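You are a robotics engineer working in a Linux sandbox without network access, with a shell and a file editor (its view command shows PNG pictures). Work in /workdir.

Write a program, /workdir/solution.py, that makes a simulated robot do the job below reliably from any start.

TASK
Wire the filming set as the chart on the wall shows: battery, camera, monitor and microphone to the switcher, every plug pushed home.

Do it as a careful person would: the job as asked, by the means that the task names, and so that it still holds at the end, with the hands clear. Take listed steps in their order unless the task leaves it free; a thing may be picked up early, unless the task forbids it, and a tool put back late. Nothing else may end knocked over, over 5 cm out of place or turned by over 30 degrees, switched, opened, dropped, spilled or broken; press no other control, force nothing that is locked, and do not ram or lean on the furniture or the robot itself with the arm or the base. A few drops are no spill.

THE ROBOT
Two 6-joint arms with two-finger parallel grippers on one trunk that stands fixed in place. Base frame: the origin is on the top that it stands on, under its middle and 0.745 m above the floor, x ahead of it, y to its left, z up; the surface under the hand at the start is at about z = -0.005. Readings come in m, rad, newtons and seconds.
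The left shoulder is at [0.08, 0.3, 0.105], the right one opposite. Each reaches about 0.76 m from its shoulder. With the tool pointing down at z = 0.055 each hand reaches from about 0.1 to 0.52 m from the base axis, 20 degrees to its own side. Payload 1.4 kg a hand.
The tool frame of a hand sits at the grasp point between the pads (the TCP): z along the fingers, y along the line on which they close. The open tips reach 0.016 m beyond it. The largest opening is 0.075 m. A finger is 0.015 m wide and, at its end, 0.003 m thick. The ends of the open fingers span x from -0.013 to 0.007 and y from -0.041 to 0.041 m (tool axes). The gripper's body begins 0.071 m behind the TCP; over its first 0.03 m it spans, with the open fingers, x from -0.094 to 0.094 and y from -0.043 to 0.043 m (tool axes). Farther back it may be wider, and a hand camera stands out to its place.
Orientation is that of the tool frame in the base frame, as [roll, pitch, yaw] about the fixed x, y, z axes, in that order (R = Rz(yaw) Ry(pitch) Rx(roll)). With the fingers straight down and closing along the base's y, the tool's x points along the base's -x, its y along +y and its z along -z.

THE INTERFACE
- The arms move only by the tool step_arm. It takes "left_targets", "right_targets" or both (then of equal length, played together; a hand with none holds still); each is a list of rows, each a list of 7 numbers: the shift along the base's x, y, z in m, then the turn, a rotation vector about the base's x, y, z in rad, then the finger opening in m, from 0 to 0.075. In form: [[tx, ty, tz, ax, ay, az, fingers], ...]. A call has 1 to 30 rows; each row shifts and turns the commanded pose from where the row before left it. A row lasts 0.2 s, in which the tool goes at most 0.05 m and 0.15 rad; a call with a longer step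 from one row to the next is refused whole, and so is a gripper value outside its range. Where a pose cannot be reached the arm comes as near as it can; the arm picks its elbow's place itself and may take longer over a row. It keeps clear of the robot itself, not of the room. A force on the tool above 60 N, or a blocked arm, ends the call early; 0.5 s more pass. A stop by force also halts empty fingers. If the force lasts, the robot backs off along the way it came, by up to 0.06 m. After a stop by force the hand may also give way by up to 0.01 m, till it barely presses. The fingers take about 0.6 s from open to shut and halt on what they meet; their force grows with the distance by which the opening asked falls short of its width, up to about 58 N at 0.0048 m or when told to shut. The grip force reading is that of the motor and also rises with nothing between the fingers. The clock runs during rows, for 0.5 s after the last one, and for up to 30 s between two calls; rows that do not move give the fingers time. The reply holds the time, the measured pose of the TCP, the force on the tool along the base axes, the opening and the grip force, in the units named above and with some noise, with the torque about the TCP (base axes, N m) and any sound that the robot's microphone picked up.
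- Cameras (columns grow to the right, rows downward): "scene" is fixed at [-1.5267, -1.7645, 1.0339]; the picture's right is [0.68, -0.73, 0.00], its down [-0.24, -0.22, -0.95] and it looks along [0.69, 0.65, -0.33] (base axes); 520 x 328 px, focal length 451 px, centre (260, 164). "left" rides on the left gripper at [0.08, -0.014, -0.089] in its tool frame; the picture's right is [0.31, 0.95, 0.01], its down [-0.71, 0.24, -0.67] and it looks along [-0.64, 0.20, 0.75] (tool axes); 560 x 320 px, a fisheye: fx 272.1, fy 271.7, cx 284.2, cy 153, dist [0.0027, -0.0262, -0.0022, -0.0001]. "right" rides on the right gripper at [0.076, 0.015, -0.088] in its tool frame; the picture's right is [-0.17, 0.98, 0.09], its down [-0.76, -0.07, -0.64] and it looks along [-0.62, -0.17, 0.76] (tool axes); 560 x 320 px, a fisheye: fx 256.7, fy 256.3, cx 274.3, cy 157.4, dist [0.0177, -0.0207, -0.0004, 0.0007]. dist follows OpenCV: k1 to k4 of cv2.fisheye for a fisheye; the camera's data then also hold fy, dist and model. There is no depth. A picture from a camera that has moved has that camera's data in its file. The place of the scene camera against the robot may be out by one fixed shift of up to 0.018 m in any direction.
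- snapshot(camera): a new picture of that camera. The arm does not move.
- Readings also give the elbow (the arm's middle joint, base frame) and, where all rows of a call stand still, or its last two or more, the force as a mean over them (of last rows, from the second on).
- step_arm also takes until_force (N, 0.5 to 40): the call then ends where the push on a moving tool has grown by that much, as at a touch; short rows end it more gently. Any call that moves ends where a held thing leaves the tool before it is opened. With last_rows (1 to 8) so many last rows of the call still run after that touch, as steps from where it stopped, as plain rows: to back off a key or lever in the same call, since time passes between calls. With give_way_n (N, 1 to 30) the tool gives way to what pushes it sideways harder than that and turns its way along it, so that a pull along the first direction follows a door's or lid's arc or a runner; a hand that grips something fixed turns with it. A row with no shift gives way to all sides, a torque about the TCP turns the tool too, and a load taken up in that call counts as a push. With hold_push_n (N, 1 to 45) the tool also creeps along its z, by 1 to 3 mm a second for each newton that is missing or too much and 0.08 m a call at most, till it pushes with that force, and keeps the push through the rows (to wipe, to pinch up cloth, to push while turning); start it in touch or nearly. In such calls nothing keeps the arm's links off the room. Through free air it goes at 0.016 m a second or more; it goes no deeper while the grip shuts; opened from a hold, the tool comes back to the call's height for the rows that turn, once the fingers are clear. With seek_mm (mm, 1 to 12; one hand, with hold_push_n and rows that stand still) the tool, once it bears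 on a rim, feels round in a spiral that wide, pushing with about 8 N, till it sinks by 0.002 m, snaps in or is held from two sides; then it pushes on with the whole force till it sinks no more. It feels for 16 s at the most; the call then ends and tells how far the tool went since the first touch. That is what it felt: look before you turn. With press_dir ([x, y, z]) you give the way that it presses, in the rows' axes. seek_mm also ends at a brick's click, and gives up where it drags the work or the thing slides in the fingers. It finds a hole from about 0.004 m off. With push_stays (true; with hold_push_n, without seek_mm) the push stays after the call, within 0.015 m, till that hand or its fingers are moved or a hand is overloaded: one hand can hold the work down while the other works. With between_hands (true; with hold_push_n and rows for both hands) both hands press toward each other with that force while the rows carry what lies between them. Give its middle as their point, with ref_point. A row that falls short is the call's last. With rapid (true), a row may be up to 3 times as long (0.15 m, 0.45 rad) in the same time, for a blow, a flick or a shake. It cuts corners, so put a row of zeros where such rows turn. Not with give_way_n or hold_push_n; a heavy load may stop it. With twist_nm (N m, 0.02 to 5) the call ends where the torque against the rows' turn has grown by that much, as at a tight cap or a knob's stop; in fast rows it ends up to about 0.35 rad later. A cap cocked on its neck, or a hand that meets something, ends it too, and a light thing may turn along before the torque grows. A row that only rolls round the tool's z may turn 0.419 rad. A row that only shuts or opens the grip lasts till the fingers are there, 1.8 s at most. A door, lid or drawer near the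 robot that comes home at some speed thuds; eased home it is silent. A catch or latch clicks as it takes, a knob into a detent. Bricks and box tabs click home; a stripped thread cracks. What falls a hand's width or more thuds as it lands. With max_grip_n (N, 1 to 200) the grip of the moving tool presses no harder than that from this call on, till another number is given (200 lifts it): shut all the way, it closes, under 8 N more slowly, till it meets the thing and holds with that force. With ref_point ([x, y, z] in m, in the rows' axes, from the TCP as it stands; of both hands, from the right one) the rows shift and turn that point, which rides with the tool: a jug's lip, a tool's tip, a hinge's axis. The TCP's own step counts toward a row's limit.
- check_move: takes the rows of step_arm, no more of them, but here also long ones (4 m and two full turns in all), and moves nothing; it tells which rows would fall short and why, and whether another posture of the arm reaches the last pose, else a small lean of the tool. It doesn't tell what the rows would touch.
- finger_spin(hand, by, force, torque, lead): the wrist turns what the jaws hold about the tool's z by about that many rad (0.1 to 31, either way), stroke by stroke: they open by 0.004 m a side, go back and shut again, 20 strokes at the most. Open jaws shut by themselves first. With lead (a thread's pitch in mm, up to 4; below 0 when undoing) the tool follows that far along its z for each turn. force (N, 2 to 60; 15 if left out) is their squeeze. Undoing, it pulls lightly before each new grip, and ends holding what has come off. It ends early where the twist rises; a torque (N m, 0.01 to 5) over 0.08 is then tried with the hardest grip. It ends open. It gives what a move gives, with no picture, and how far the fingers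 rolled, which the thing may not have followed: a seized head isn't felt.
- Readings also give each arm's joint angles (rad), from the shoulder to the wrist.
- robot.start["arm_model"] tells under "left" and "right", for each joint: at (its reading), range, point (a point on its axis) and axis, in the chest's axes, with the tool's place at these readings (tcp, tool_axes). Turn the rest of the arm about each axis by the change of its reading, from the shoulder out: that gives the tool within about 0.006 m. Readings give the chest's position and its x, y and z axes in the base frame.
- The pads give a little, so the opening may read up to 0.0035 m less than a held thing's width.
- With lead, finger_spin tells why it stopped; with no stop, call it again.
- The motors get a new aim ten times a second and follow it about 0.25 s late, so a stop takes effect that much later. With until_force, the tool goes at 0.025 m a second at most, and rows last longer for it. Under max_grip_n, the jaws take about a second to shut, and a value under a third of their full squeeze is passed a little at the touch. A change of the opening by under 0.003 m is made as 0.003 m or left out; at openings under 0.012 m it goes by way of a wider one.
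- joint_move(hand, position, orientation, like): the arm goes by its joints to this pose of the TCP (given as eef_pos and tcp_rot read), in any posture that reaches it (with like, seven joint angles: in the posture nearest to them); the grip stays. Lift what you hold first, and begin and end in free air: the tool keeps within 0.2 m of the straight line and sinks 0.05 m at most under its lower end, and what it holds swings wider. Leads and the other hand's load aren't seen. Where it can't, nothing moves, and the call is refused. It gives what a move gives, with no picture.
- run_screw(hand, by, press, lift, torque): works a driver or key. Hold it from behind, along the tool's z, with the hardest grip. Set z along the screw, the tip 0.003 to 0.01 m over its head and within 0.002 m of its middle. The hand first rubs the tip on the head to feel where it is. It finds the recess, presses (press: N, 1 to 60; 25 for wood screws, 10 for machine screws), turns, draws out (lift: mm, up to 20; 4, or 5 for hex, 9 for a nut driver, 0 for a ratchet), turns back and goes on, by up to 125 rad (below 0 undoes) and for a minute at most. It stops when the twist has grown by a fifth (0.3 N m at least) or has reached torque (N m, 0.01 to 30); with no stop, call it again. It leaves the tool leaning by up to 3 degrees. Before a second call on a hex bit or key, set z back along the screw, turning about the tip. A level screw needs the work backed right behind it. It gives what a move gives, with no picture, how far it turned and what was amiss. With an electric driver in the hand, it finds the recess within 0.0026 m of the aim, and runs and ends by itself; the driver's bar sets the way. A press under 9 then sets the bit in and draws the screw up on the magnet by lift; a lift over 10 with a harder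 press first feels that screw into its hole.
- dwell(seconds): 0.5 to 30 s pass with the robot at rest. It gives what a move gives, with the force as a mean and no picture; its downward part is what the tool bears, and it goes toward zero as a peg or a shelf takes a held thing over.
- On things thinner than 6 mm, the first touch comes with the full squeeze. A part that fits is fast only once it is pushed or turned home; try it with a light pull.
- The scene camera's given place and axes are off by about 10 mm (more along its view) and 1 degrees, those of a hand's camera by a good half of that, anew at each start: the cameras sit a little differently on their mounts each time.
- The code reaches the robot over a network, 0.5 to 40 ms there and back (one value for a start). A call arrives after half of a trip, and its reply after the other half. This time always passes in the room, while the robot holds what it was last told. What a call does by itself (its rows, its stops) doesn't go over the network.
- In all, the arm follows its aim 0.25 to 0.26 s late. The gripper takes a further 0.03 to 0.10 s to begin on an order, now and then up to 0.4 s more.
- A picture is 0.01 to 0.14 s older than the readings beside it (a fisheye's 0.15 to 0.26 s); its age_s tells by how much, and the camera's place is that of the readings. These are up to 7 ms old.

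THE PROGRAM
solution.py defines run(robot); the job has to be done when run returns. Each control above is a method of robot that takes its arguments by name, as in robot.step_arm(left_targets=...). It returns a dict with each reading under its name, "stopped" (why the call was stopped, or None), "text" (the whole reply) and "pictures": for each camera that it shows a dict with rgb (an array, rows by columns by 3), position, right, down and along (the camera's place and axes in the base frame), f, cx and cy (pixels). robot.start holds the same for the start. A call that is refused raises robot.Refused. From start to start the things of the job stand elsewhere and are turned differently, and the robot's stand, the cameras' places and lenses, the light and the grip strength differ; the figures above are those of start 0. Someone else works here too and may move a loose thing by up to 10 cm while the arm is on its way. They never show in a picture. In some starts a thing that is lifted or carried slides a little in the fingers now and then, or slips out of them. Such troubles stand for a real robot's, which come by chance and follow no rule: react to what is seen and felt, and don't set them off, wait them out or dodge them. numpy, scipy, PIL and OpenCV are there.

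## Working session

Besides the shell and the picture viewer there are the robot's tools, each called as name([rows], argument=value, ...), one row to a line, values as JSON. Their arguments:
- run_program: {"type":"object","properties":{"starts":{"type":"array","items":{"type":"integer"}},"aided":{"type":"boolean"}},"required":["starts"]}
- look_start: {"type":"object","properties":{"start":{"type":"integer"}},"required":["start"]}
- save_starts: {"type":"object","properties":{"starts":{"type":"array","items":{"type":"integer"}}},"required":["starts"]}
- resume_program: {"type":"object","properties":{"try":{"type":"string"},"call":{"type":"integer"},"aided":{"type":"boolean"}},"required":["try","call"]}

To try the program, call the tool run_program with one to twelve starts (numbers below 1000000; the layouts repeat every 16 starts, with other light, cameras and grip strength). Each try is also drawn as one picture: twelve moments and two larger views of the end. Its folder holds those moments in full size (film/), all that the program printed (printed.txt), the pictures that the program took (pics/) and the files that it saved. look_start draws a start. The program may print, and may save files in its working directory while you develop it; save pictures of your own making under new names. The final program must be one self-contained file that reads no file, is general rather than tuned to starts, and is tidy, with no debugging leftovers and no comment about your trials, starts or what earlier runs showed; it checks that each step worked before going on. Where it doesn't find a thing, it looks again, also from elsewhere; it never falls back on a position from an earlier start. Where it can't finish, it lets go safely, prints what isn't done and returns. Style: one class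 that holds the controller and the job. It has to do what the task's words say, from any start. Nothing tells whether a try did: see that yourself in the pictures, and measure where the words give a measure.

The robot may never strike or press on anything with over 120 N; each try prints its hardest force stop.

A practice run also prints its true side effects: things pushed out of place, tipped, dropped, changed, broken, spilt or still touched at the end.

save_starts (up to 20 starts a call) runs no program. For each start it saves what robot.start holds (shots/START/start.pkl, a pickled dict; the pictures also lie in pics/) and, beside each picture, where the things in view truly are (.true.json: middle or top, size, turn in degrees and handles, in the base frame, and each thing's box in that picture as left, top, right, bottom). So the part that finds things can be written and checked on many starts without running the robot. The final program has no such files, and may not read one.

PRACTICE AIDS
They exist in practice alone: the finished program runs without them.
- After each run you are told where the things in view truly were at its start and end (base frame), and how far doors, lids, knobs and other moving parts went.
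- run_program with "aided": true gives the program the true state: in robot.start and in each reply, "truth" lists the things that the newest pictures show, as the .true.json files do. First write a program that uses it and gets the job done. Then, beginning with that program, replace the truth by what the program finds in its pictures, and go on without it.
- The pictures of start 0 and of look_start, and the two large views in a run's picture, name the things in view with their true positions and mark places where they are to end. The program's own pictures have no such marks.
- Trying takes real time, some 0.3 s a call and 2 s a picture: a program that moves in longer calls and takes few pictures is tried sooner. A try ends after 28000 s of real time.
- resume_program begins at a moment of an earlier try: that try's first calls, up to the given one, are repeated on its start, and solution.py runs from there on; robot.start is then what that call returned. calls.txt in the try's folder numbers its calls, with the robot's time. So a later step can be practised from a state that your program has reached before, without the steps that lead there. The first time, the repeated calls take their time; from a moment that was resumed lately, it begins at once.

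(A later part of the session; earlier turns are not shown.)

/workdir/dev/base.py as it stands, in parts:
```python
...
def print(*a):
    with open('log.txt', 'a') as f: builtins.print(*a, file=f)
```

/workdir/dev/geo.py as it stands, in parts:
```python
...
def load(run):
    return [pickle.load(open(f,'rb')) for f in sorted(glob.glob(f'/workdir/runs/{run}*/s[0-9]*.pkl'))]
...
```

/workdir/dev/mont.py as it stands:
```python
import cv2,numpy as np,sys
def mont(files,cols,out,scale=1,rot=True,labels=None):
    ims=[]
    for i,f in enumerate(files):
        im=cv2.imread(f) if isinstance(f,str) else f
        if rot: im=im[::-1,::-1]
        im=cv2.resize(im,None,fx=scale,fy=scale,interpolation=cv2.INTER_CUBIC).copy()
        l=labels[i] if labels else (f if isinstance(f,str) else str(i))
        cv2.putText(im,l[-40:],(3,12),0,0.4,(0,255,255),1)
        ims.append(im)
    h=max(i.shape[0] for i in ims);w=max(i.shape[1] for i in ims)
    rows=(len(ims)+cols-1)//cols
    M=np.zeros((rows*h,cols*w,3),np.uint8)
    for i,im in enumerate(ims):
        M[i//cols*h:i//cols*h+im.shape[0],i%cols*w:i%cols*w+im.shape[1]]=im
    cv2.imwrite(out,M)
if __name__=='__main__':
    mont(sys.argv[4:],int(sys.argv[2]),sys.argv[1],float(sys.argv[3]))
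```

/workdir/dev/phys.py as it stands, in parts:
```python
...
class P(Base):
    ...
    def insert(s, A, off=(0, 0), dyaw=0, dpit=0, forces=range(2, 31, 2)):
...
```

```bash
cd /workdir; cat src/c_faces.py; cat dev/wrap0.py; cat dev/off.py
```

```text
    # ---------------------------------------------------------------- cameras

    @staticmethod
    def camera_axes(picture):
        return Rotation.from_matrix(np.stack([picture['right'], picture['down'], picture['along']], 1)).as_matrix()

    def mount(self, hand):
        """Where a camera is said to sit on its hand."""
        picture, (toe, frame) = self.robot.start['pictures'][hand], self.pose(hand)
        return (picture['position'] - toe) @ frame, frame.T @ self.camera_axes(picture)

    def look(self, hand):
        picture = self.robot.snapshot(camera=hand)['pictures'][hand]
        offset, axes = self.mounts[hand]
        frame = self.camera_axes(picture) @ axes.T
        rgb = cv2.GaussianBlur(np.asarray(picture['rgb'], np.float32), (0, 0), 0.5)
        return Record(hand=hand, rgb=rgb, grey=rgb.min(2), opening=self.reading[hand + '_opening'],
                      motors=self.posture(hand, picture['position'] - frame @ offset, frame),
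                      focal=np.array([picture['f'], picture['fy']]), centre=np.array([picture['cx'], picture['cy']]),
                      bend=np.r_[picture['dist'][::-1], 1], marks={})

    def eye(self, view, error=None):
        """The true place and axes of the camera that took a view."""
        error = self.error[view.hand] if error is None else error
        toe, frame, _, _ = self.chain(view.hand, view.motors + self.offsets(view.hand, view.motors, error))
        offset, axes = self.eye_on_hand(view.hand, error)
        return toe + frame @ offset, frame @ axes

    def eye_on_hand(self, hand, error=None):
        error = self.error[hand] if error is None else error
        return self.mounts[hand][0] + error[9:12], turn(error[6:9]) @ self.mounts[hand][1]

    @staticmethod
    def project(view, eye, points):
        local = (points - eye[0]) @ eye[1]
        aside = np.hypot(local[..., 0], local[..., 1]) + 1e-12
        angle = np.arctan2(aside, local[..., 2])
        return view.centre + view.focal * local[..., :2] * (angle * np.polyval(view.bend, angle ** 2) / aside)[..., None]

    @staticmethod
    def rays(view, eye, pixels):
        flat = (pixels - view.centre) / view.focal
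        angle = radius = length(flat) + 1e-12
        for _ in range(8):
            angle = np.minimum(radius / np.polyval(view.bend, angle ** 2), 1.6)
        return np.concatenate([flat * (np.sin(angle) / radius)[..., None], np.cos(angle)[..., None]], -1) @ eye[1].T

    @staticmethod
    def sample(image, pixels):
        return cv2.remap(image, pixels.astype(np.float32), None, cv2.INTER_CUBIC)

    # ---------------------------------------------------------------- finding the gear by its printed faces

    @staticmethod
    def draw_text(sheet, text, x, y, size, ink):
        """Write text centred on (x, y), all in mm. Returns where each letter begins and ends."""
        x -= size * sum(LETTER_WIDTH[letter] for letter in text) / 2
        stroke, spans = 0.135 * size, []
        for letter in text:
            width = LETTER_WIDTH[letter] * size
            if letter != ' ':
                rows, columns = np.nonzero(cv2.putText(np.zeros((200, 200), np.uint8), letter, (20, 170), 0, 5, 255))
                inner = width - stroke - size * (0.02 if letter in 'AVWYT' else 0.11)
                xs = x + width / 2 + (columns - (columns.min() + columns.max()) / 2) / max(np.ptp(columns), 1) * inner
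                ys = y + (rows - (rows.min() + rows.max()) / 2) / np.ptp(rows) * (0.7 * size - stroke)
                for dot in zip(xs * DOTS, ys * DOTS):
                    cv2.circle(sheet, (int(dot[0]), int(dot[1])), int(stroke * DOTS / 2), ink, -1)
                spans.append((x, x + width))
            x += width
        return np.array(spans)

    def draw_face(self, name):
        """A drawing of a face, centred on its row of sockets, and its landmarks: x, y, half width, half height."""
        gear, middle = GEAR[name], GEAR[name].width // 2 + 20
        sheet, marks = np.zeros((100 * DOTS, 2 * middle * DOTS), np.float32), []
        x, y = np.meshgrid((np.arange(sheet.shape[1]) + 0.5) / DOTS - middle, (np.arange(100 * DOTS) + 0.5) / DOTS - 50)
        texts = [(name.upper(), 0, 25.3, gear.name_size, 0.55)]
        for across, kind, label, size in gear.sockets:
            half = 12 if kind == 'video' else 8
            hole = ((np.abs(x - across) < 7.3) & (np.abs(y) < 2.8) if kind == 'video'
                    else np.hypot(x - across, y) < (3 if kind == 'power' else 3.5))
            sheet[(np.abs(x - across) < half) & (np.abs(y) < 8) & ~hole] = 0.8
            marks.append((across, 0, half + 2.5, 10.5))
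            texts.append((label, across, -15.8, size, 1.0))
        for text, across, down, size, ink in texts:
            spans = self.draw_text(sheet, text, middle + across, 50 + down, size, ink) - middle
            marks += [((part[0, 0] + part[-1, 1]) / 2, down, (part[-1, 1] - part[0, 0]) / 2 + 0.5, 0.35 * size + 2)
                      for part in np.array_split(spans, len(spans) // 2)]
        return Record(sheet=cv2.resize(sheet, None, fx=2 / DOTS, fy=2 / DOTS, interpolation=cv2.INTER_AREA),
                      marks=np.array(marks), middle=middle)

    def on_face(self, place, x, y, scale=None):
        """Base points of a face's points, x to the right and y down (mm)."""
        x, y = np.asarray(x)[..., None], np.asarray(y)[..., None]
        return place[:3] + (scale or self.scale) / 1000 * (x * ahead(place[3] - np.pi / 2) - y * UP)

    def match_marks(self, view, eye, name, place, reach):
        """Find a face's landmarks within reach (mm) of where they should be: x, y, column, row, score."""
        drawing, found, slack = self.drawings[name], [], int(2 * reach)
        x, y = np.meshgrid(np.arange(0.25 - drawing.middle, drawing.middle, 0.5), np.arange(-49.75, 50, 0.5))
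        pixels = self.project(view, eye, self.on_face(place, x, y))
        image, mid = self.sample(view.grey, pixels), 2 * drawing.middle
        blur = np.minimum(6, 1 / length(pixels[[100, 101], [mid + 1, mid]] - pixels[100, mid]))
        model = cv2.GaussianBlur(drawing.sheet, (0, 0), sigmaX=blur[0], sigmaY=blur[1])
        for across, down, half_x, half_y in drawing.marks:
            x0, x1 = int(mid + 2 * (across - half_x)), int(mid + 2 * (across + half_x)) + 1
            y0, y1 = int(100 + 2 * (down - half_y)), int(100 + 2 * (down + half_y)) + 1
            score = cv2.matchTemplate(image[y0 - slack:y1 + slack, x0 - slack:x1 + slack], model[y0:y1, x0:x1],
                                      cv2.TM_CCOEFF_NORMED)
            _, best, _, (i, j) = cv2.minMaxLoc(score)
            if best > 0.75 and 0 < min(i, j) and max(i, j) < 2 * slack:
                di, dj = ((b - a) / (2 * (2 * best - a - b) + 1e-9)
                          for a, b in (score[j, [i - 1, i + 1]], score[[j - 1, j + 1], i]))
                point = self.on_face(place, across + (i + di - slack) / 2, down + (j + dj - slack) / 2)
                found.append([across, down, *self.project(view, eye, point), best])
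        return np.reshape(found, (-1, 5))

    def read_face(self, view, name, place):
        """The landmarks of a face that shows about where place puts it, and its place by them; or None."""
        eye = first = self.eye(view)
        to_face = place[:3] - eye[0]
        if (length(to_face) > 0.48 or to_face @ ahead(place[3]) < 0.4 * length(to_face)
                or to_face @ eye[1][:, 2] < 0.4 * length(to_face)):
            return None

        def moved(change):
            spin = turn(change[:3])
            return place[:3] - spin @ to_face + change[3:], spin @ first[1]

        def misses(change):
            return self.project(view, moved(change), self.on_face(place, *marks[:, :2].T)) - marks[:, 2:4]

        change = np.zeros(6)
        for reach in (5, 4, 2.5, 2):
            marks = self.match_marks(view, eye, name, place, reach)
            if len(marks) < 3:
                return None
            change = fit(lambda c: misses(c).ravel() / 0.3, change, 0, np.r_[0.04, 0.04, 0.2, [0.02] * 3], (20, 6, 2, 2))
            eye = moved(change)
        marks = marks[length(misses(change)) < 1.2]
        if len(marks) < 4 or np.ptp(marks[:, 1]) < 10:
            return None
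        return marks, place - np.r_[change[3:], change[2]]

    @staticmethod
    def detail(image):
        """The fine detail of an image, with strong contrasts evened out."""
        image = cv2.GaussianBlur(image, (0, 0), 0.7) - cv2.GaussianBlur(image, (0, 0), 4)
        return image / np.sqrt(cv2.GaussianBlur(image ** 2, (0, 0), 8) + 25)

    def search_faces(self, view, names):
        """Scan upright planes of all bearings and distances for faces. Returns the best guesses for each."""
        eye, models, guesses = self.eye(view), {}, {name: [] for name in names}
        for name in names:
            sheet, mid = cv2.GaussianBlur(self.drawings[name].sheet, (0, 0), 2), 2 * self.drawings[name].middle
            models[name] = self.detail(cv2.resize(sheet[1:199, mid - 99:mid + 99], (66, 66), interpolation=cv2.INTER_AREA))[18:55, 9:57]
        for yaw in np.radians(np.arange(-105, 106, 15)):
            for distance in 0.11 * 1.09 ** np.arange(16):
                half = min(1900 * distance, 1000 * np.sqrt(0.47 ** 2 - distance ** 2))
                plane = np.r_[(eye[0] + distance * ahead(yaw))[:2], self.table + SOCKET_HEIGHT, yaw]
                xs, ys = np.arange(-half, half, 1.5), np.arange(-62, 73, 1.5)
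                xs = xs[np.all(np.abs(self.project(view, eye, self.on_face(plane, xs, 0)) - view.centre) < [280, 190], 1)]
                if len(xs) < 50:
                    continue
                image = self.detail(self.sample(view.grey, self.project(view, eye, self.on_face(plane, *np.meshgrid(xs, ys)))))
                energy = np.sqrt(cv2.matchTemplate(image ** 2 + 0.02, np.ones((37, 48), np.float32), cv2.TM_CCORR))
                for name, model in models.items():
                    scores = cv2.matchTemplate(image, model / np.linalg.norm(model), cv2.TM_CCORR) / energy
                    _, score, _, (i, j) = cv2.minMaxLoc(scores)
                    guesses[name].append([score, *self.on_face(plane, xs[i] + 35.25, ys[j] + 21.75), yaw])
        return {name: [np.array(guess[1:]) for guess in sorted(rows, reverse=True)[:4] if guess[0] > 0.45]
                for name, rows in guesses.items()}

    def discover(self, views, names):
        """Search views for these pieces of gear; a face goes to the piece whose drawing fits it best."""
        sightings = []
        for view in views:
            for name, guesses in self.search_faces(view, names).items():
                for marks, place in filter(None, (self.read_face(view, name, guess) for guess in guesses)):
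                    sightings.append((marks[:, 4].sum() / len(self.drawings[name].marks), name, place))
        found = []
        for quality, name, place in sorted(sightings, key=lambda sighting: -sighting[0]):
            others = self.blocks(other for other in self.gear if other in found or other not in names)
            taken = others and self.distances(place[:3] + 0.05 * ahead(place[3]), np.array(others)).min() < 0.015
            if name not in found and not taken and quality > (0.55 if name == 'switcher' else 0.7):
                self.gear[name] = place
                found.append(name)
        return found

    def find_toes(self, hand, views):
        """The pixels of the open fingers' toes: where the fingertips' edges show in all these views."""
        views = [view for view in views if view.hand == hand]
        slopes = np.array([np.gradient(np.log(view.rgb.mean(2) + 10))[::-1] for view in views])
        toes = []
        for side in (1, -1):
            corners = self.project(views[0], self.eye_on_hand(hand), (FINGERTIP + [0, WIDE / 2, 0]) * [1, side, 1])
            left, top = corners[0].astype(int) - 80
            score = np.zeros((160, 160), np.float32)
            for a, b in corners[[[0, 1], [1, 2], [0, 3], [3, 4]]] - corners[0]:
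                across = np.array([b[1] - a[1], a[0] - b[0]]) / length(b - a)
                patch = slopes[:, :, top:top + 160, left:left + 160]
                edge = np.mean(np.tensordot(across, patch, (0, 1)) ** 2 / (np.sum(patch ** 2, 1) + 0.05 ** 2) ** 0.7, 0)
                for point in np.linspace(a, b, int(length(b - a)) + 2):
                    score += cv2.getRectSubPix(edge.astype(np.float32), (160, 160), point + 79.5)
            best = cv2.minMaxLoc(cv2.resize(score[40:120, 40:120], None, fx=4, fy=4, interpolation=cv2.INTER_CUBIC))[3]
            toes.append((np.array(best) - 1.5) / 4 + [left + 40, top + 40])
        return np.array(toes)

    def calibrate(self, views):
        """Fit the arms' and cameras' errors, the gear's places and the scale to all landmarks in these views."""
        for view in views:
            for name, place in self.gear.items():
                if name not in view.marks and (reading := self.track(view, name, place)):
                    view.marks[name] = reading[0]
        views, names = [view for view in views if view.marks], list(self.gear)
        places = np.ravel([self.gear[name][[0, 1, 3]] for name in names])

        def unpack(x):
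            return (dict(zip(SIDE, x[:30].reshape(2, 15))),
                    {name: np.r_[a, b, x[30], yaw] for name, (a, b, yaw) in zip(names, x[32:].reshape(-1, 3))})

        def misses(x):
            (errors, gear), rows = unpack(x), []
            for view in views:
                eye = self.eye(view, errors[view.hand])
                for name, marks in view.marks.items():
                    rows.append(self.project(view, eye, self.on_face(gear[name], *marks[:, :2].T, x[31])) - marks[:, 2:4])
            return np.concatenate(rows).ravel() / 0.7

        x = fit(misses, np.r_[*self.error.values(), self.table + SOCKET_HEIGHT * self.scale, self.scale, places],
                np.r_[USUAL_ERROR, USUAL_ERROR, 0.036, 1, places],
                np.r_[ERROR_SPREAD, ERROR_SPREAD, 0.01, 0.05, [PLACE_SPREAD, PLACE_SPREAD, PLACE_SPREAD*10] * len(names)], (100, 20, 5, 2, 1.5, 1.5))
        self.error, self.gear = unpack(x)
        self.table, self.scale = x[30] - SOCKET_HEIGHT * x[31], x[31]
        return misses(x)

    def track(self, view, name, place):
        """Read a face that stands within a few centimetres of place."""
        eye, drawing = self.eye(view), self.drawings[name]
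        xs, ys = np.arange(-drawing.middle - 29.5, drawing.middle + 30), np.arange(-69.5, 70)
        image = self.detail(self.sample(view.grey, self.project(view, eye, self.on_face(place, *np.meshgrid(xs, ys)))))
        model = self.detail(cv2.resize(drawing.sheet, None, fx=0.5, fy=0.5, interpolation=cv2.INTER_AREA))
        i, j = cv2.minMaxLoc(cv2.matchTemplate(image, cv2.GaussianBlur(model, (0, 0), 1)[26:-16, 22:-22], cv2.TM_CCORR))[3]
        reading = self.read_face(view, name, np.r_[self.on_face(place, i - 52, j - 46), place[3]])
        return reading if reading and len(reading[0]) > 0.35 * len(drawing.marks) else None


import pickle, builtins, time
np.set_printoptions(precision=2, suppress=True, linewidth=220)
def log(*a):
    with open('log.txt', 'a') as f: builtins.print(*a, file=f)
d = np.radians
class Dev(Wirer):
    n = 0; T = {}
    def snap(self, h, tag=''):
        o = self.robot.snapshot(camera=h); pic = dict(o['pictures'][h]); pic['rgb'] = np.array(pic['rgb'])
        for t in o.get('truth') or []:
            if t['name'] in GEAR:
                a = d(t['yaw'] + 90); self.scale = t['size'][1] / 0.122; self.table = t['foot_top_z'][0]
                c = np.array(t['centre']) - ahead(a) * t['size'][1] / 2
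                self.gear[t['name']] = np.r_[c[:2], self.table + 0.041 * self.scale, a]
        pickle.dump(dict(tag=tag, hand=h, pic=pic, truth=o.get('truth'), o={k: v for k, v in self.reading.items() if k not in ('pictures', 'truth')}), open(f's{self.n:03d}.pkl', 'wb')); self.n += 1
def run(robot):
    w = Dev(robot)
    for h, s in SIDE.items():
        p, R = w.pose(h)
        w.shift(h, p + [-0.01, 0, 0.06], attitude(0, d(14)))
        w.shift(h, [0.2, 0.28 * s, 0.2], attitude(0, d(25)), step=0.04)
        w.fingers(h, 0.075)
    for h, s in SIDE.items():
        for x, y, z, yaw, tilt, roll in ((0.2, 0.3, 0.17, 5, 38, 0), (0.19, 0.26, 0.16, -15, 8, 0), (0.2, 0.1, 0.17, -35, 12, 0), (0.22, 0.12, 0.13, 15, 38, 0), (0.23, 0.03, 0.13, -30, 40, 0)):
            ok = w.travel(h, [x, y * s, z], attitude(d(yaw * s), d(tilt), d(roll * s)), still=2); log(h, x, y, ok); w.snap(h, 'survey')
        near = ['switcher', 'switcher', 'switcher'] + (['camera', 'camera', 'battery', 'battery'] if s > 0 else ['monitor', 'monitor', 'microphone', 'microphone'])
        for n, (yaw, tilt, roll, up) in zip(near, ((0, 35, 25, 0.05), (40, 25, -10, 0.06), (-50, 45, -20, 0.03), (0, 30, -25, 0.05), (30, 45, 10, 0.04), (0, 35, 0, 0.05), (-30, 25, 20, 0.05))):
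            g = w.gear.get(n)
            if g is None: log('no', n); continue
            a = g[3] + d(yaw * s); R = attitude(a, d(tilt), d(roll * s))
            for back in (0.07, 0.1, 0.13):
                p = g[:3] - ahead(a) * back + UP * up; q = w.posture(h, p, R)
                if w.leeway(h, q) > 0.03 and w.clearance(h, q, 0.075) > 0.025:
                    ok = w.travel(h, p, R, still=2); log(h, n, back, ok, w.reading['stopped'])
                    if ok: w.snap(h, n)
                    break
            else: log(h, n, 'no view', w.leeway(h, q))
        log(w.travel(h, [0.18, 0.34 * s, 0.2], attitude(0, d(25))))
import sys,glob,pickle,time
exec(''.join(open(f).read() for f in sorted(glob.glob('/workdir/src/[a-y]_*.py'))))
np.set_printoptions(precision=2,suppress=True,linewidth=200); d=np.radians
def load(run):
    L=[pickle.load(open(f,'rb')) for f in sorted(glob.glob(f'/workdir/runs/{run}/s[0-9]*.pkl'))]; n=int(run.split('start')[1])
    import os
    class Rb:
        start=pickle.load(open(f'/workdir/runs/{run}/start.pkl' if os.path.exists(f'/workdir/runs/{run}/start.pkl') else f'/workdir/shots/{n}/start.pkl','rb'))
        def snapshot(s,camera): return {'pictures':{camera:s.pic}}
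    w=Wirer(Rb()); V=[]; w.true={}
    for r in L:
        w.robot.pic=r['pic']; w.reading=r['o']; v=w.look(r['hand']); v.rec=r; v.tag=r['tag']; V.append(v)
        for t in r['truth'] or []:
            if t['name'] in GEAR and t['name'] not in w.true:
                a=d(t['yaw']+90); k=max(t['size'])/{'switcher':.254,'battery':.148,'camera':.146,'monitor':.194,'microphone':.21}[t['name']]; w.tk=k if t['name']=='switcher' else getattr(w,'tk',k); w.tz=t['foot_top_z'][0]
                c=np.array(t['centre'])-ahead(a)*t['size'][1]/2; w.true[t['name']]=np.r_[c[:2],w.tz+.041*k,a]
    return w,V
```

View /workdir/start0/pics/000_scene.png

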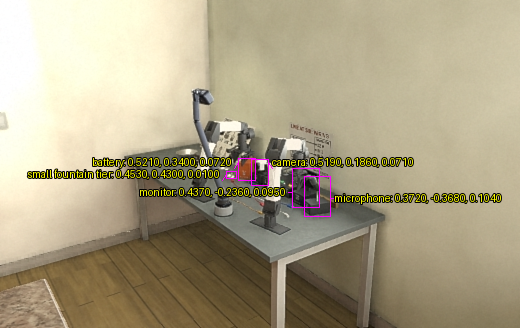

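```bash
cd /workdir; cat dev/show.py; cat dev/t8.py; cat dev/t6.py; cat dev/phys.py; python dev/show.py 016_start0 "0 1 2 3 4 5" 1.4 2
```

```text
import sys; sys.path.insert(0,'/workdir/dev')
from geo import *
from mont import mont
L=load(sys.argv[1]); idx=eval(sys.argv[2]); sc=float(sys.argv[3]); cols=int(sys.argv[4]); crop=eval(sys.argv[5]) if len(sys.argv)>5 else (0,320,0,560)
mont([(255*(L[i]['pic']['rgb'][crop[0]:crop[1],crop[2]:crop[3],::-1]/255.)**0.75).astype(np.uint8) for i in idx],cols,'/workdir/view/a.png',sc,labels=[f"{i} {L[i]['hand'][0]} {L[i]['tag']}" for i in idx])
from off import *
import os
if not os.path.exists('/tmp/D.pkl'):
    D=[]
    for n in (0,4,7,9,13,15,1,5,14):
        run=f'016_start{n}'; w,V=load(run); w.error,w.gear,w.table,w.scale,M=pickle.load(open(f'/tmp/cal_{run}.pkl','rb'))
        for h in SIDE:
            idx=[i for i,v in enumerate(V) if v.hand==h]; v=V[idx[0]]
            rows=[(j,list(GEAR).index(nm),int(np.argmin(length(w.drawings[nm].marks[:,:2]-m[:2]))),*m[:4]) for j,i in enumerate(idx) for nm,ms in M[i].items() for m in ms]
            D.append(dict(n=n,h=h,cam=Record(focal=v.focal,centre=v.centre,bend=v.bend),q=np.array([V[i].motors for i in idx]),rows=np.array(rows),toes=w.find_toes(h,V),mount=w.mounts[h],true=np.array([w.true[g] for g in GEAR]),tz=w.tz,tk=w.tk,e=w.error[h]))
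    pickle.dump(D,open('/tmp/D.pkl','wb'))
D=pickle.load(open('/tmp/D.pkl','rb'))
OFF=np.zeros((5,18,3)); TO=np.zeros(3)
def model(o,x,OFF=OFF,TO=TO,parts=False):
    h=o['h'];q=o['q']; _,fr,P,A=Wirer.chain(h,q); lev=np.sum(np.cross(P[:,5:]+.05*fr[:,None,:,2]-P,-UP)*A,-1)
    qq=q+x[:6]+lev*np.r_[0,x[12],x[15],x[13],x[14],0]+x[22:28]*(q-[0,.4,1.6,.8,0,0])+x[28:34]*np.sign(np.diff(q,axis=0,prepend=q[:1]))
    toe,fr,_,_=Wirer.chain(h,qq); B=turn(x[16:19]); toe=(toe-P[0,0])@B.T+P[0,0]+x[19:22]; fr=B@fr
    off,ax=o['mount'][0]+x[9:12],turn(x[6:9])@o['mount'][1]; r=o['rows']; j,g,m=r[:,:3].T.astype(int)
    pl=(o['true']+x[34:54].reshape(5,4))[g]; f=np.stack([np.cos(pl[:,3]),np.sin(pl[:,3]),0*j],1); rt=np.cross(f,UP); of=OFF[g,m]
    X=np.c_[pl[:,:2],0*j+o['tz']+.041*o['tk']]+o['tk']*1e-3*((r[:,3:4]+of[:,:1])*rt-(r[:,4:5]+of[:,1:2])*UP+of[:,2:]*f)
    loc=np.einsum('ni,nij->nj',X-toe[j],fr[j]); e=Wirer.project(o['cam'],(off,ax),loc)-r[:,5:7]
    t=Wirer.project(o['cam'],(off,ax),(TO+[0,WIDE/2,0])*[[1,1,1],[1,-1,1]])-o['toes']
    return np.r_[e.ravel()/.7,t.ravel()/1.0]
def spread(mode):
    z=1e-7; return np.r_[[.03]*6,[.008]*3,[.005]*3,[.05,.1,.1,.05] if 'g' in mode else [z]*4,[.01 if 'r' in mode else z]*2,z,[.004 if 't' in mode else z]*3,[.02 if 's' in mode else z]*6,[.005 if 'b' in mode else z]*6,[.0006,.0006,z,.006]*5]
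def joint(mode,its=3):
    S=np.zeros(273); sp=spread(mode); X=[np.r_[o['e'],np.zeros(39)]*(sp>1e-6) for o in D]; ss=np.r_[[1.5]*270,[.003]*3]
    for it in range(its):
        H=np.eye(273);g=S/ss;allr=[]
        for i,o in enumerate(D):
            f=lambda x,S=S: model(o,x,S[:270].reshape(5,18,3),S[270:])
            X[i]=x=fit(f,X[i],0,sp,(20,3,2) if it==0 else (2,2)); r=f(x); allr.append(r[:-4]*.7); W=1/np.sqrt(1+(r/2)**2)
            Jx=np.array([f(x+s)-r for s in np.diag(sp)*1e-3]).T*1e3*W[:,None]; Js=np.zeros((len(r),273)); k=(o['rows'][:,1]*18+o['rows'][:,2]).astype(int).repeat(2)
            for a in range(3):
                s=np.zeros(273); s[a:270:3]=1.5e-3; Js[np.arange(len(k)),k*3+a]=((f(x,S+s)-r)*1e3*W)[:-4]
                s=np.zeros(273); s[270+a]=3e-6; Js[:,270+a]=(f(x,S+s)-r)*1e3*W
            C=Js.T@Jx; H+=Js.T@Js-C@np.linalg.solve(Jx.T@Jx+np.eye(54),C.T); g=g+Js.T@(r*W)
        if it<its-1: S=S-ss*np.linalg.solve(H,g)
    r=np.concatenate(allr); print(repr(mode),'med %.3f p90 %.2f'%(np.median(abs(r)),np.percentile(abs(r),90)),'toe',S[270:]*1e3,'toe res',np.std([model(o,x,S[:270].reshape(5,18,3),S[270:])[-4:] for o,x in zip(D,X)]))
    return S,np.array(X)
if __name__=='__main__':
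  for mode in sys.argv[1:]:
    S,X=joint(mode)
    for nm,sl,sc in(('dq',slice(0,6),57.3),('mrot',slice(6,9),57.3),('mt',slice(9,12),1e3),('sag',slice(12,16),100),('brot',slice(16,18),57.3),('bt',slice(19,22),1e3),('slope',slice(22,28),100),('back',slice(28,34),57.3)):
        if X[:,sl].std()*sc>.01: print('  ',nm,X[:,sl].mean(0)*sc,X[:,sl].std(0)*sc)
  w,_=load('016_start0')
  for g,o in zip(GEAR,S[:270].reshape(5,18,3)): m=w.drawings[g].marks; print(g); print(np.c_[m[:,:2],o[:len(m)]].T)
from off import *
for run in sys.argv[1:]:
    w,V=load(run); S=[v for v in V if v.tag=='survey']; t=time.time()
    w.discover([S[i] for i in (0,3,4,5,8,9)],list(GEAR)); miss=[n for n in GEAR if n not in w.gear]
    if miss: w.discover([v for v in V if v.tag in miss],miss)
    t1=time.time()-t; w.calibrate(S); r=w.calibrate(V)*.7
    print(run,miss,len(w.gear),'t %.0f %.0f'%(t1,time.time()-t),'n',len(r)//2,'med %.2f out %d'%(np.median(abs(r)),(abs(r)>2).sum()),'k %.3f %.3f z %.1f'%(w.scale,w.tk,(w.table-w.tz)*1e3),' '.join(str(np.round((w.gear[n]-w.true[n])[[0,1,3]]*[1e3,1e3,57.3],1)) for n in GEAR if n in w.gear))
    for h in SIDE: e=w.error[h]; print('   ',np.degrees(e[:6]),np.degrees(e[6:9]),e[9:12]*1e3,e[12:]*100)
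    pickle.dump((w.error,w.gear,w.table,w.scale,[v.marks for v in V]),open(f'/tmp/cal_{run}.pkl','wb'))
d = np.radians; Z = np.array([0, 0, 1.]); np.set_printoptions(precision=1, suppress=True, linewidth=200)
G = np.array([-0.001, 0, 0.011])
def hv(a): return np.array([np.cos(a), np.sin(a), 0])
class P(Base):
    def plug(s, col, near):
        t = min(s.things(col + ' plug'), key=lambda t: np.linalg.norm(np.array(t['centre']) - near))
        a = d(t['yaw'] + 90); pit = d(t['tilt'] - 90)
        return np.array(t['centre']), a, pit, t
    def pick(s, h, col, near, tilt=38, back=0.002):
        c, a, _, t = s.plug(col, near); R = tool_rot(a, d(tilt))
        c = c - hv(a) * (t['size'][2] / 2 - 0.026 + back)
        s.go(h, c - R @ G + Z * 0.07, R, g=0.04); s.snap(h, 'pre')
        s.go(h, c - R @ G + Z * 0.015, R); s.snap(h, 'pre2')
        s.go(h, c - R @ G - Z * 0.012, R, step=0.002, until_force=4); s.say(h, 'touch')
        s.go(h, s.pos(h) + Z * 0.0015, R); s.say(h, 'up'); s.snap(h, 'down')
        s.go(h, g=0, still=2); s.say(h, 'shut'); print(s.plug(col, c)[3])
        s.go(h, s.pos(h) + Z * 0.05, R); s.snap(h, 'held'); s.say(h, 'lift'); print(s.plug(col, s.pos(h))[3])
    def sock(s, dev, u=0):
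        c, a, f, l = s.face(dev); k = s.things(dev)[0]['size'][1] / 0.122
        return c + Z * 0.041 * k - l * u * k, a, f, l
    def rel(s, h, col, dev, u=0):
        c, a, pit, t = s.plug(col, s.pos(h)); S, b, f, l = s.sock(dev, u)
        tip = c + (hv(a) * np.cos(pit) + Z * np.sin(pit)) * t['size'][2] / 2
        return np.array([f, l, Z]) @ (tip - S), (a - b + np.pi) % (2 * np.pi) - np.pi, pit
    def align(s, h, col, dev, u=0, off=(-0.01, 0, 0), dyaw=0, dpit=0, n=2):
        for i in range(n):
            S, b, f, l = s.sock(dev, u); e, ya, pit = s.rel(h, col, dev, u); M = np.array([f, l, Z]).T
            dR = Rot.from_rotvec(l * (pit - d(dpit))).as_matrix() @ Rot.from_rotvec(-Z * (ya - d(dyaw))).as_matrix()
            s.go(h, S + M @ off + dR @ (s.pos(h) - S - M @ e), dR @ s.rot(h), step=0.015, still=1)
    def line(s, h, col, dev, u=0, tag=''):
        e, ya, pit = s.rel(h, col, dev, u); S, b, f, l = s.sock(dev, u); M = np.array([f, l, Z])
        extra = {k: v for k, v in s.o.items() if not k.startswith(('left_', 'right_', 'chest', 'left j', 'right j')) and k not in ('text', 't', 'truth', 'pictures', 'stopped', 'stops so far')}
        print(tag, 'tip', e * 1e3, 'ang', np.degrees([ya, pit]), 'dev', S[:2] * 1e3, 'F', M @ s.o[h + '_wrist_force'], str(extra)[:110] if extra else '')
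    def nudge(s, h, v, n=1, still=1, **k):
        g = s.grip[h]
        s.call(**{h + '_targets': [[*map(float, np.array(v) / n), 0, 0, 0, g]] * n + [[0] * 6 + [g]] * still}, **k)
    def sync(s, h): s.cmd[h] = [s.pos(h), s.rot(h)]
    def press(s, h, p, R, F, n=2, still=2):
        q = ik(h, p, R); _, _, Pj, A = fk(h, q)
        tau = np.einsum('ij,ij->i', np.cross(p + R @ G - Pj, F), A)
        pc, Rc, _, _ = fk(h, q + tau / [200, 260, 260, 14, 14, 6])
        p0, R0 = s.cmd[h]; w = Rot.from_matrix(Rc @ R0.T).as_rotvec(); g = s.grip[h]
        n = max(n, int(np.linalg.norm(pc - p0) / 0.02) + 1)
        s.call(**{h + '_targets': [[*map(float, (pc - p0) / n), *map(float, w / n), g]] * n + [[0] * 6 + [g]] * still})
        s.cmd[h] = [pc, Rc]
    def insert(s, A, off=(0, 0), dyaw=0, dpit=0, forces=range(2, 31, 2)):
        h = A[0]; S, a, f, l = s.sock(*A[2:])
        s.align(*A, off=(-0.03, 0, 0), n=1); s.snap(h, 'far')
        s.align(*A, off=(-0.004, *off), dyaw=dyaw, dpit=dpit, n=3); s.snap(h, 'near'); s.line(*A, tag=str(A))
        s.sync(h); p0, R = s.cmd[h]
        s.press(h, p0 + f * 0.005, R, f * 0.5); s.line(*A)
        F = 2
        for i in range(30):
            x = f @ (s.pos(h) - p0); p = p0 + f * (x + 0.0005)
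            s.press(h, p, R, f * F - Z * F * 0.12, still=3); s.line(*A, tag=F)
            if 'heard' in s.o or s.o['stopped'] or F >= 24: break
            if f @ (s.pos(h) - p0) - x < 0.002: F += 2
        s.snap(h, 'in'); s.press(h, s.pos(h), s.rot(h), f * 0); s.line(*A, tag='rel')
        s.grip[h] = 0.03; s.nudge(h, Z * 0); s.line(*A, tag='open')
        s.nudge(h, Z * 0.04 - f * 0.01, 3); s.line(*A, tag='up'); s.snap(h, 'off'); s.sync(h)

    def reorient(s, h, col, near, to, head):
        c, a, _, t = s.plug(col, near); c = c - hv(a) * (t['size'][2] / 2 - 0.026)
        flip = max((0, np.pi), key=lambda x: min(margin(h, c, tool_rot(a + x, d(8))), margin(h, to, tool_rot(head + x, d(8)))))
        R = tool_rot(a + flip, d(8))
        s.go(h, c - R @ G + Z * 0.05, R, g=0.04); s.go(h, c - R @ G + Z * 0.015, R)
        s.go(h, c - R @ G - Z * 0.012, R, step=0.002, until_force=4); z = s.pos(h)[2] + 0.0015
        s.go(h, s.pos(h) + Z * 0.0015, R); s.go(h, g=0, still=2); s.go(h, s.pos(h) + Z * 0.03, R)
        R = tool_rot(head + flip, d(8)); s.go(h, [to[0], to[1], z + 0.03], R); s.go(h, [to[0], to[1], z + 0.001], R); print(s.plug(col, s.pos(h))[3])
        s.go(h, g=0.04, still=2); s.go(h, s.pos(h) + Z * 0.05, R); s.snap(h); print(s.plug(col, s.pos(h))[3])Traceback (most recent call last):
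  File "/workdir/dev/show.py", line 4, in <module>
    L=load(sys.argv[1]); idx=eval(sys.argv[2]); sc=float(sys.argv[3]); cols=int(sys.argv[4]); crop=eval(sys.argv[5]) if len(sys.argv)>5 else (0,320,0,560)
                             ~~~~^^^^^^^^^^^^^
  File "<string>", line 1
    0 1 2 3 4 5
      ^
SyntaxError: invalid syntax
```

```bash
cd /workdir; python dev/show.py 016_start0 "[0,1,2,3,4,5]" 1.6 2
```

```text
(no output)
```

View /workdir/view/a.png

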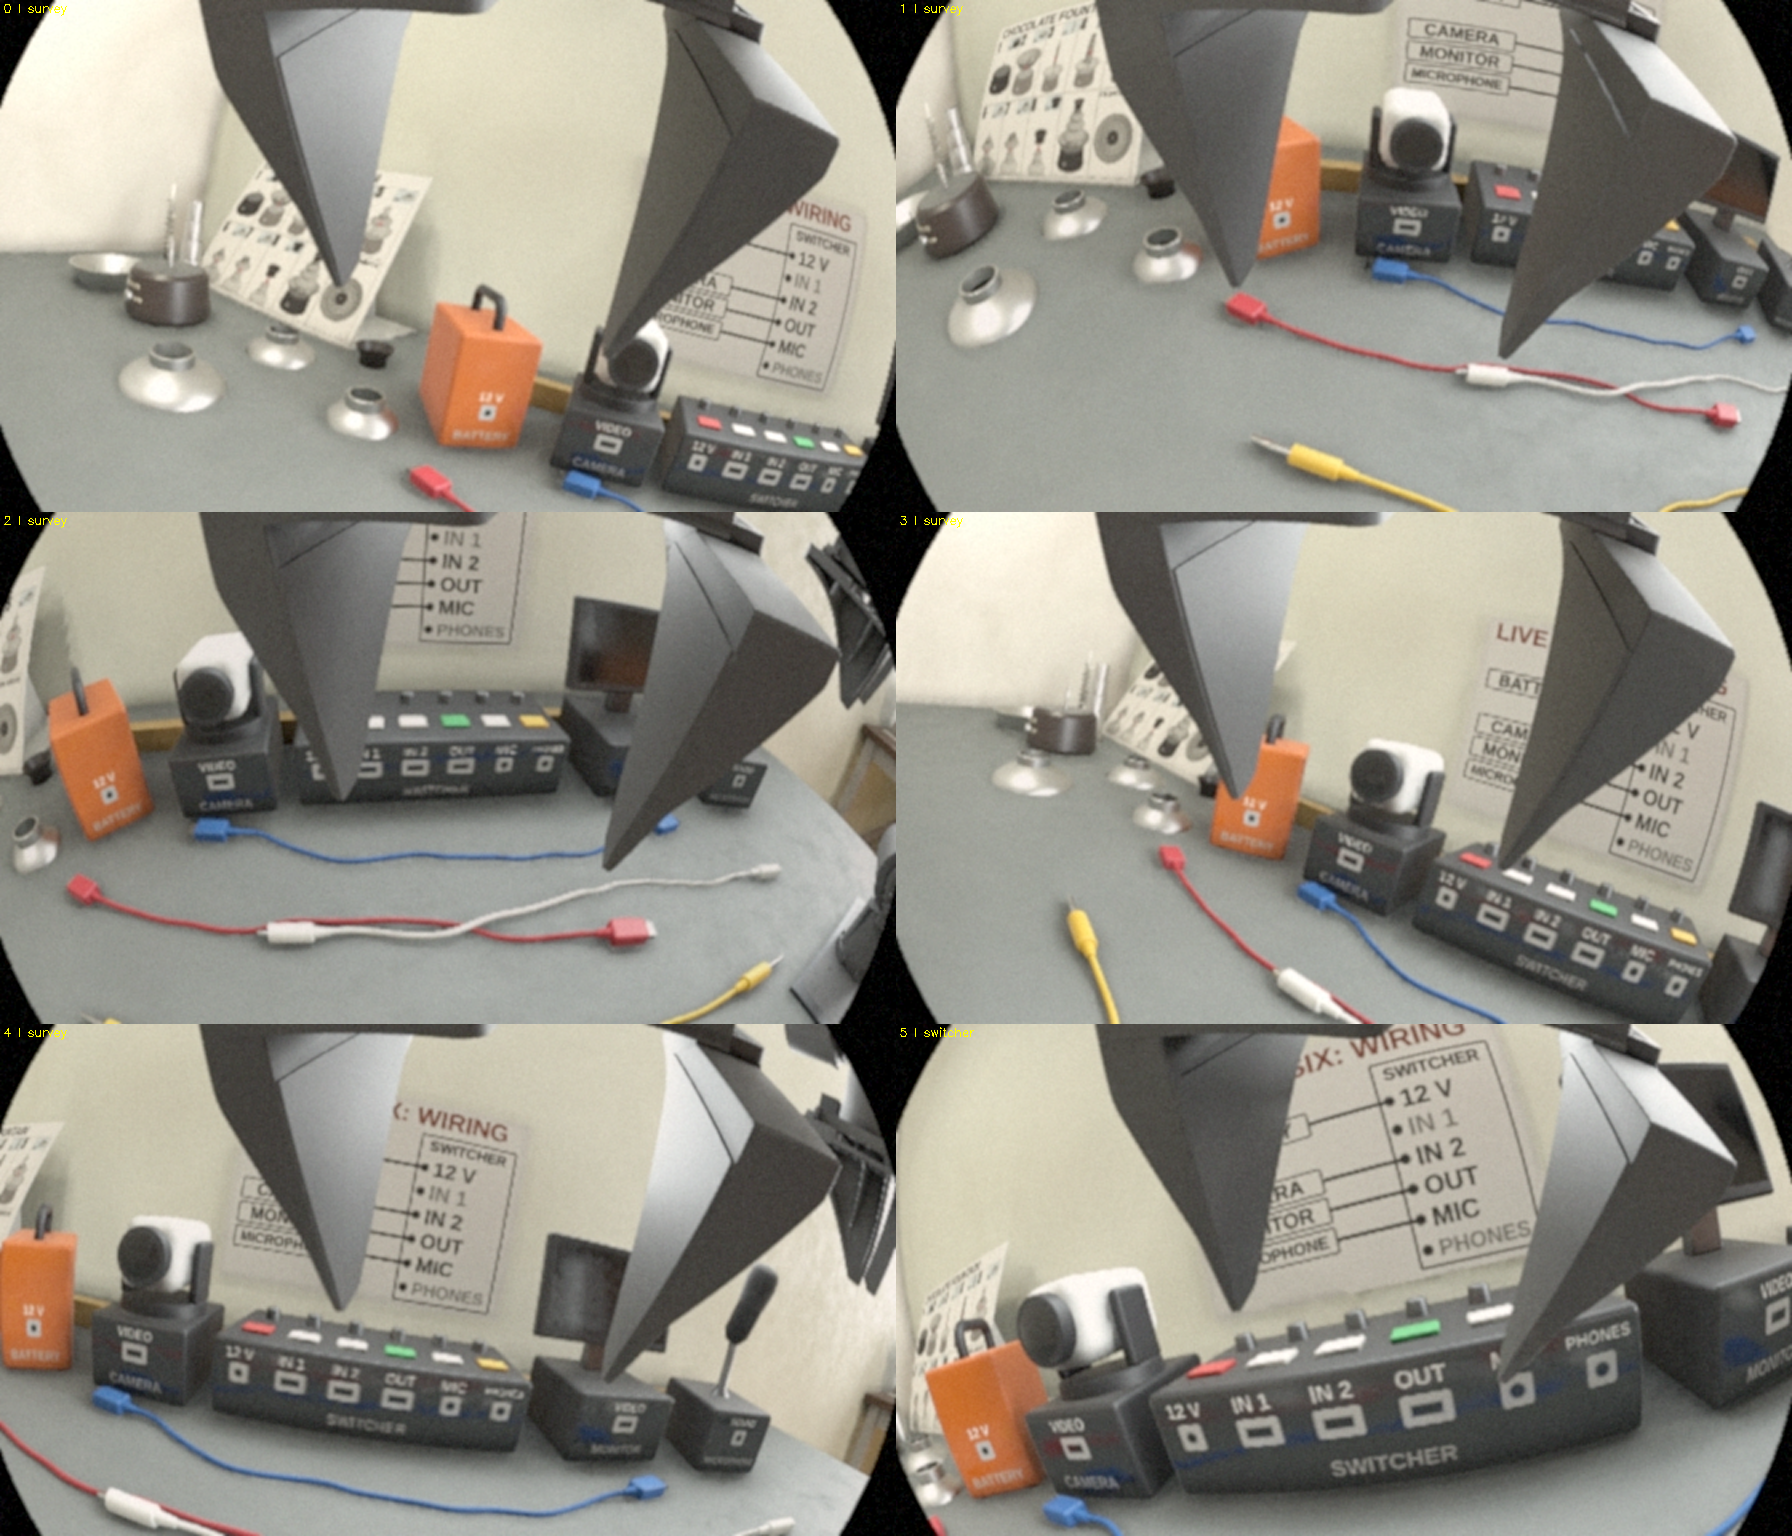

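```bash
cd /workdir; python - <<'E'
import sys; sys.path.insert(0,'dev')
from geo import *
from mont import mont
ims=[];lab=[]
for run in ('013_start12','013_start2','013_start3','015_start6','014_start6','012_start6'):
    L=load(run); print(run,[(i,r['hand'][0],r['tag']) for i,r in enumerate(L)])
E
cat dev/mont.py; cat dev/lay.py
```

```text
013_start12 [(0, 'l', ''), (1, 'r', ''), (2, 'r', 'pre'), (3, 'r', 'pre2'), (4, 'r', 'down'), (5, 'r', 'held'), (6, 'r', 'far'), (7, 'r', 'near'), (8, 'r', 'in'), (9, 'r', 'off'), (10, 'r', 'pre'), (11, 'r', 'pre2'), (12, 'r', 'down'), (13, 'r', 'held'), (14, 'r', 'far'), (15, 'r', 'near'), (16, 'r', 'in'), (17, 'r', 'off')]
013_start2 [(0, 'l', ''), (1, 'r', ''), (2, 'l', 'pre'), (3, 'l', 'pre2'), (4, 'l', 'down'), (5, 'l', 'held'), (6, 'r', 'pre'), (7, 'r', 'pre2'), (8, 'r', 'down'), (9, 'r', 'held'), (10, 'r', 'far'), (11, 'r', 'near'), (12, 'r', 'in'), (13, 'r', 'off')]
013_start3 [(0, 'l', ''), (1, 'r', ''), (2, 'r', 'pre'), (3, 'r', 'pre2'), (4, 'r', 'down'), (5, 'r', 'held'), (6, 'l', 'pre'), (7, 'l', 'pre2'), (8, 'l', 'down'), (9, 'l', 'held'), (10, 'l', 'far'), (11, 'l', 'near'), (12, 'l', 'in'), (13, 'l', 'off')]
015_start6 [(0, 'l', ''), (1, 'l', 'pre'), (2, 'l', 'pre2'), (3, 'l', 'down'), (4, 'l', 'held'), (5, 'r', 'front'), (6, 'l', 'own'), (7, 'r', 'front2'), (8, 'r', 'oblique'), (9, 'r', 'side'), (10, 'l', 'own'), (11, 'l', 'sock')]
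014_start6 [(0, 'r', 'front open'), (1, 'r', 'front 20'), (2, 'r', 'side 20'), (3, 'r', 'back 20'), (4, 'r', 'side 38'), (5, 'r', 'pole'), (6, 'r', 'base')]
012_start6 [(0, 'l', ''), (1, 'r', ''), (2, 'r', ''), (3, 'r', 'pre'), (4, 'r', 'pre2'), (5, 'r', 'down'), (6, 'r', 'held'), (7, 'r', ''), (8, 'r', ''), (9, 'l', ''), (10, 'l', 'pre'), (11, 'l', 'pre2'), (12, 'l', 'down'), (13, 'l', 'held'), (14, 'l', ''), (15, 'l', 'far'), (16, 'l', 'near')]
import cv2,numpy as np,sys
def mont(files,cols,out,scale=1,rot=True,labels=None):
    ims=[]
    for i,f in enumerate(files):
        im=cv2.imread(f) if isinstance(f,str) else f
        if rot: im=im[::-1,::-1]
        im=cv2.resize(im,None,fx=scale,fy=scale,interpolation=cv2.INTER_CUBIC).copy()
        l=labels[i] if labels else (f if isinstance(f,str) else str(i))
        cv2.putText(im,l[-40:],(3,12),0,0.4,(0,255,255),1)
        ims.append(im)
    h=max(i.shape[0] for i in ims);w=max(i.shape[1] for i in ims)
    rows=(len(ims)+cols-1)//cols
    M=np.zeros((rows*h,cols*w,3),np.uint8)
    for i,im in enumerate(ims):
        M[i//cols*h:i//cols*h+im.shape[0],i%cols*w:i%cols*w+im.shape[1]]=im
    cv2.imwrite(out,M)
if __name__=='__main__':
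    mont(sys.argv[4:],int(sys.argv[2]),sys.argv[1],float(sys.argv[3]))
import json,glob,numpy as np,cv2
def things(n):
    T=[]
    for f in sorted(glob.glob(f'/workdir/shots/{n}/pics/*.true.json')):
        for t in json.load(open(f))['things']:
            if not any(u['name']==t['name'] and np.allclose(u['centre'],t['centre'],atol=.003) for u in T): T.append(t)
    return T
COL=dict(red=(0,0,255),blue=(255,80,0),white=(255,255,255),yellow=(0,230,230))
def draw(T,S=480):
    im=np.full((int(.72*S),int(1.3*S),3),90,np.uint8); P=lambda p:(int((.65-p[1])*S),int((.7-p[0])*S))
    for y in(-.3,.3): cv2.circle(im,P((.06,y)),int(.05*S),(0,0,0),-1)
    for t in T:
        n=t['name']
        if n.endswith('lead'):
            if 'corners' in t: c=t['corners']; e=max(c,key=lambda q:np.linalg.norm(np.subtract(q,c[0]))); cv2.polylines(im,[np.array([P(c[0]),P(t['centre']),P(e)])],False,COL[n.split()[0]],1)
            continue
        if 'size' not in t: continue
        a=np.radians(t['yaw']+90); f=np.array([np.cos(a),np.sin(a)]); l=np.array([-f[1],f[0]]); c=np.array(t['centre'][:2])
        L=t['size'][2] if n.endswith('plug') else t['size'][1]; W=t['size'][0]
        pts=np.array([P(c+f*L/2*i+l*W/2*j) for i,j in((1,1),(1,-1),(-1,-1),(-1,1))])
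        if n.endswith('plug'): cv2.fillPoly(im,[pts],COL[n.split()[0]])
        else: cv2.polylines(im,[pts],True,(0,0,0),1); cv2.putText(im,n[:6],(P(c)[0]-18,P(c)[1]),0,.35,(0,255,0),1)
    return im
if __name__=='__main__':
    for k in (0,1):
        ims=[]
        for n in range(8*k,8*k+8):
            im=draw(things(n)); cv2.putText(im,str(n),(5,20),0,.7,(0,255,255),2); ims.append(im)
        ims.append(ims[0]*0)
        cv2.imwrite(f'/workdir/view/lay{k}.png',np.vstack([np.hstack(ims[i:i+3]) for i in (0,3,6)]))
```

```bash
cd /workdir; python - <<'E'
import sys; sys.path.insert(0,'dev')
from geo import *
from mont import mont
ims=[];lab=[]
for run,idx in (('013_start12',[4,6,7,12,14,15]),('013_start3',[8,10,11]),('012_start6',[12,15,16])):
    L=load(run)
    for i in idx: ims.append((255*(L[i]['pic']['rgb'][30:230,160:420,::-1]/255.)**0.75).astype(np.uint8)); lab.append(f"{run} {i} {L[i]['tag']}")
mont(ims,3,'view/a.png',2.2,labels=lab)
E
```

```text
(no output)
```

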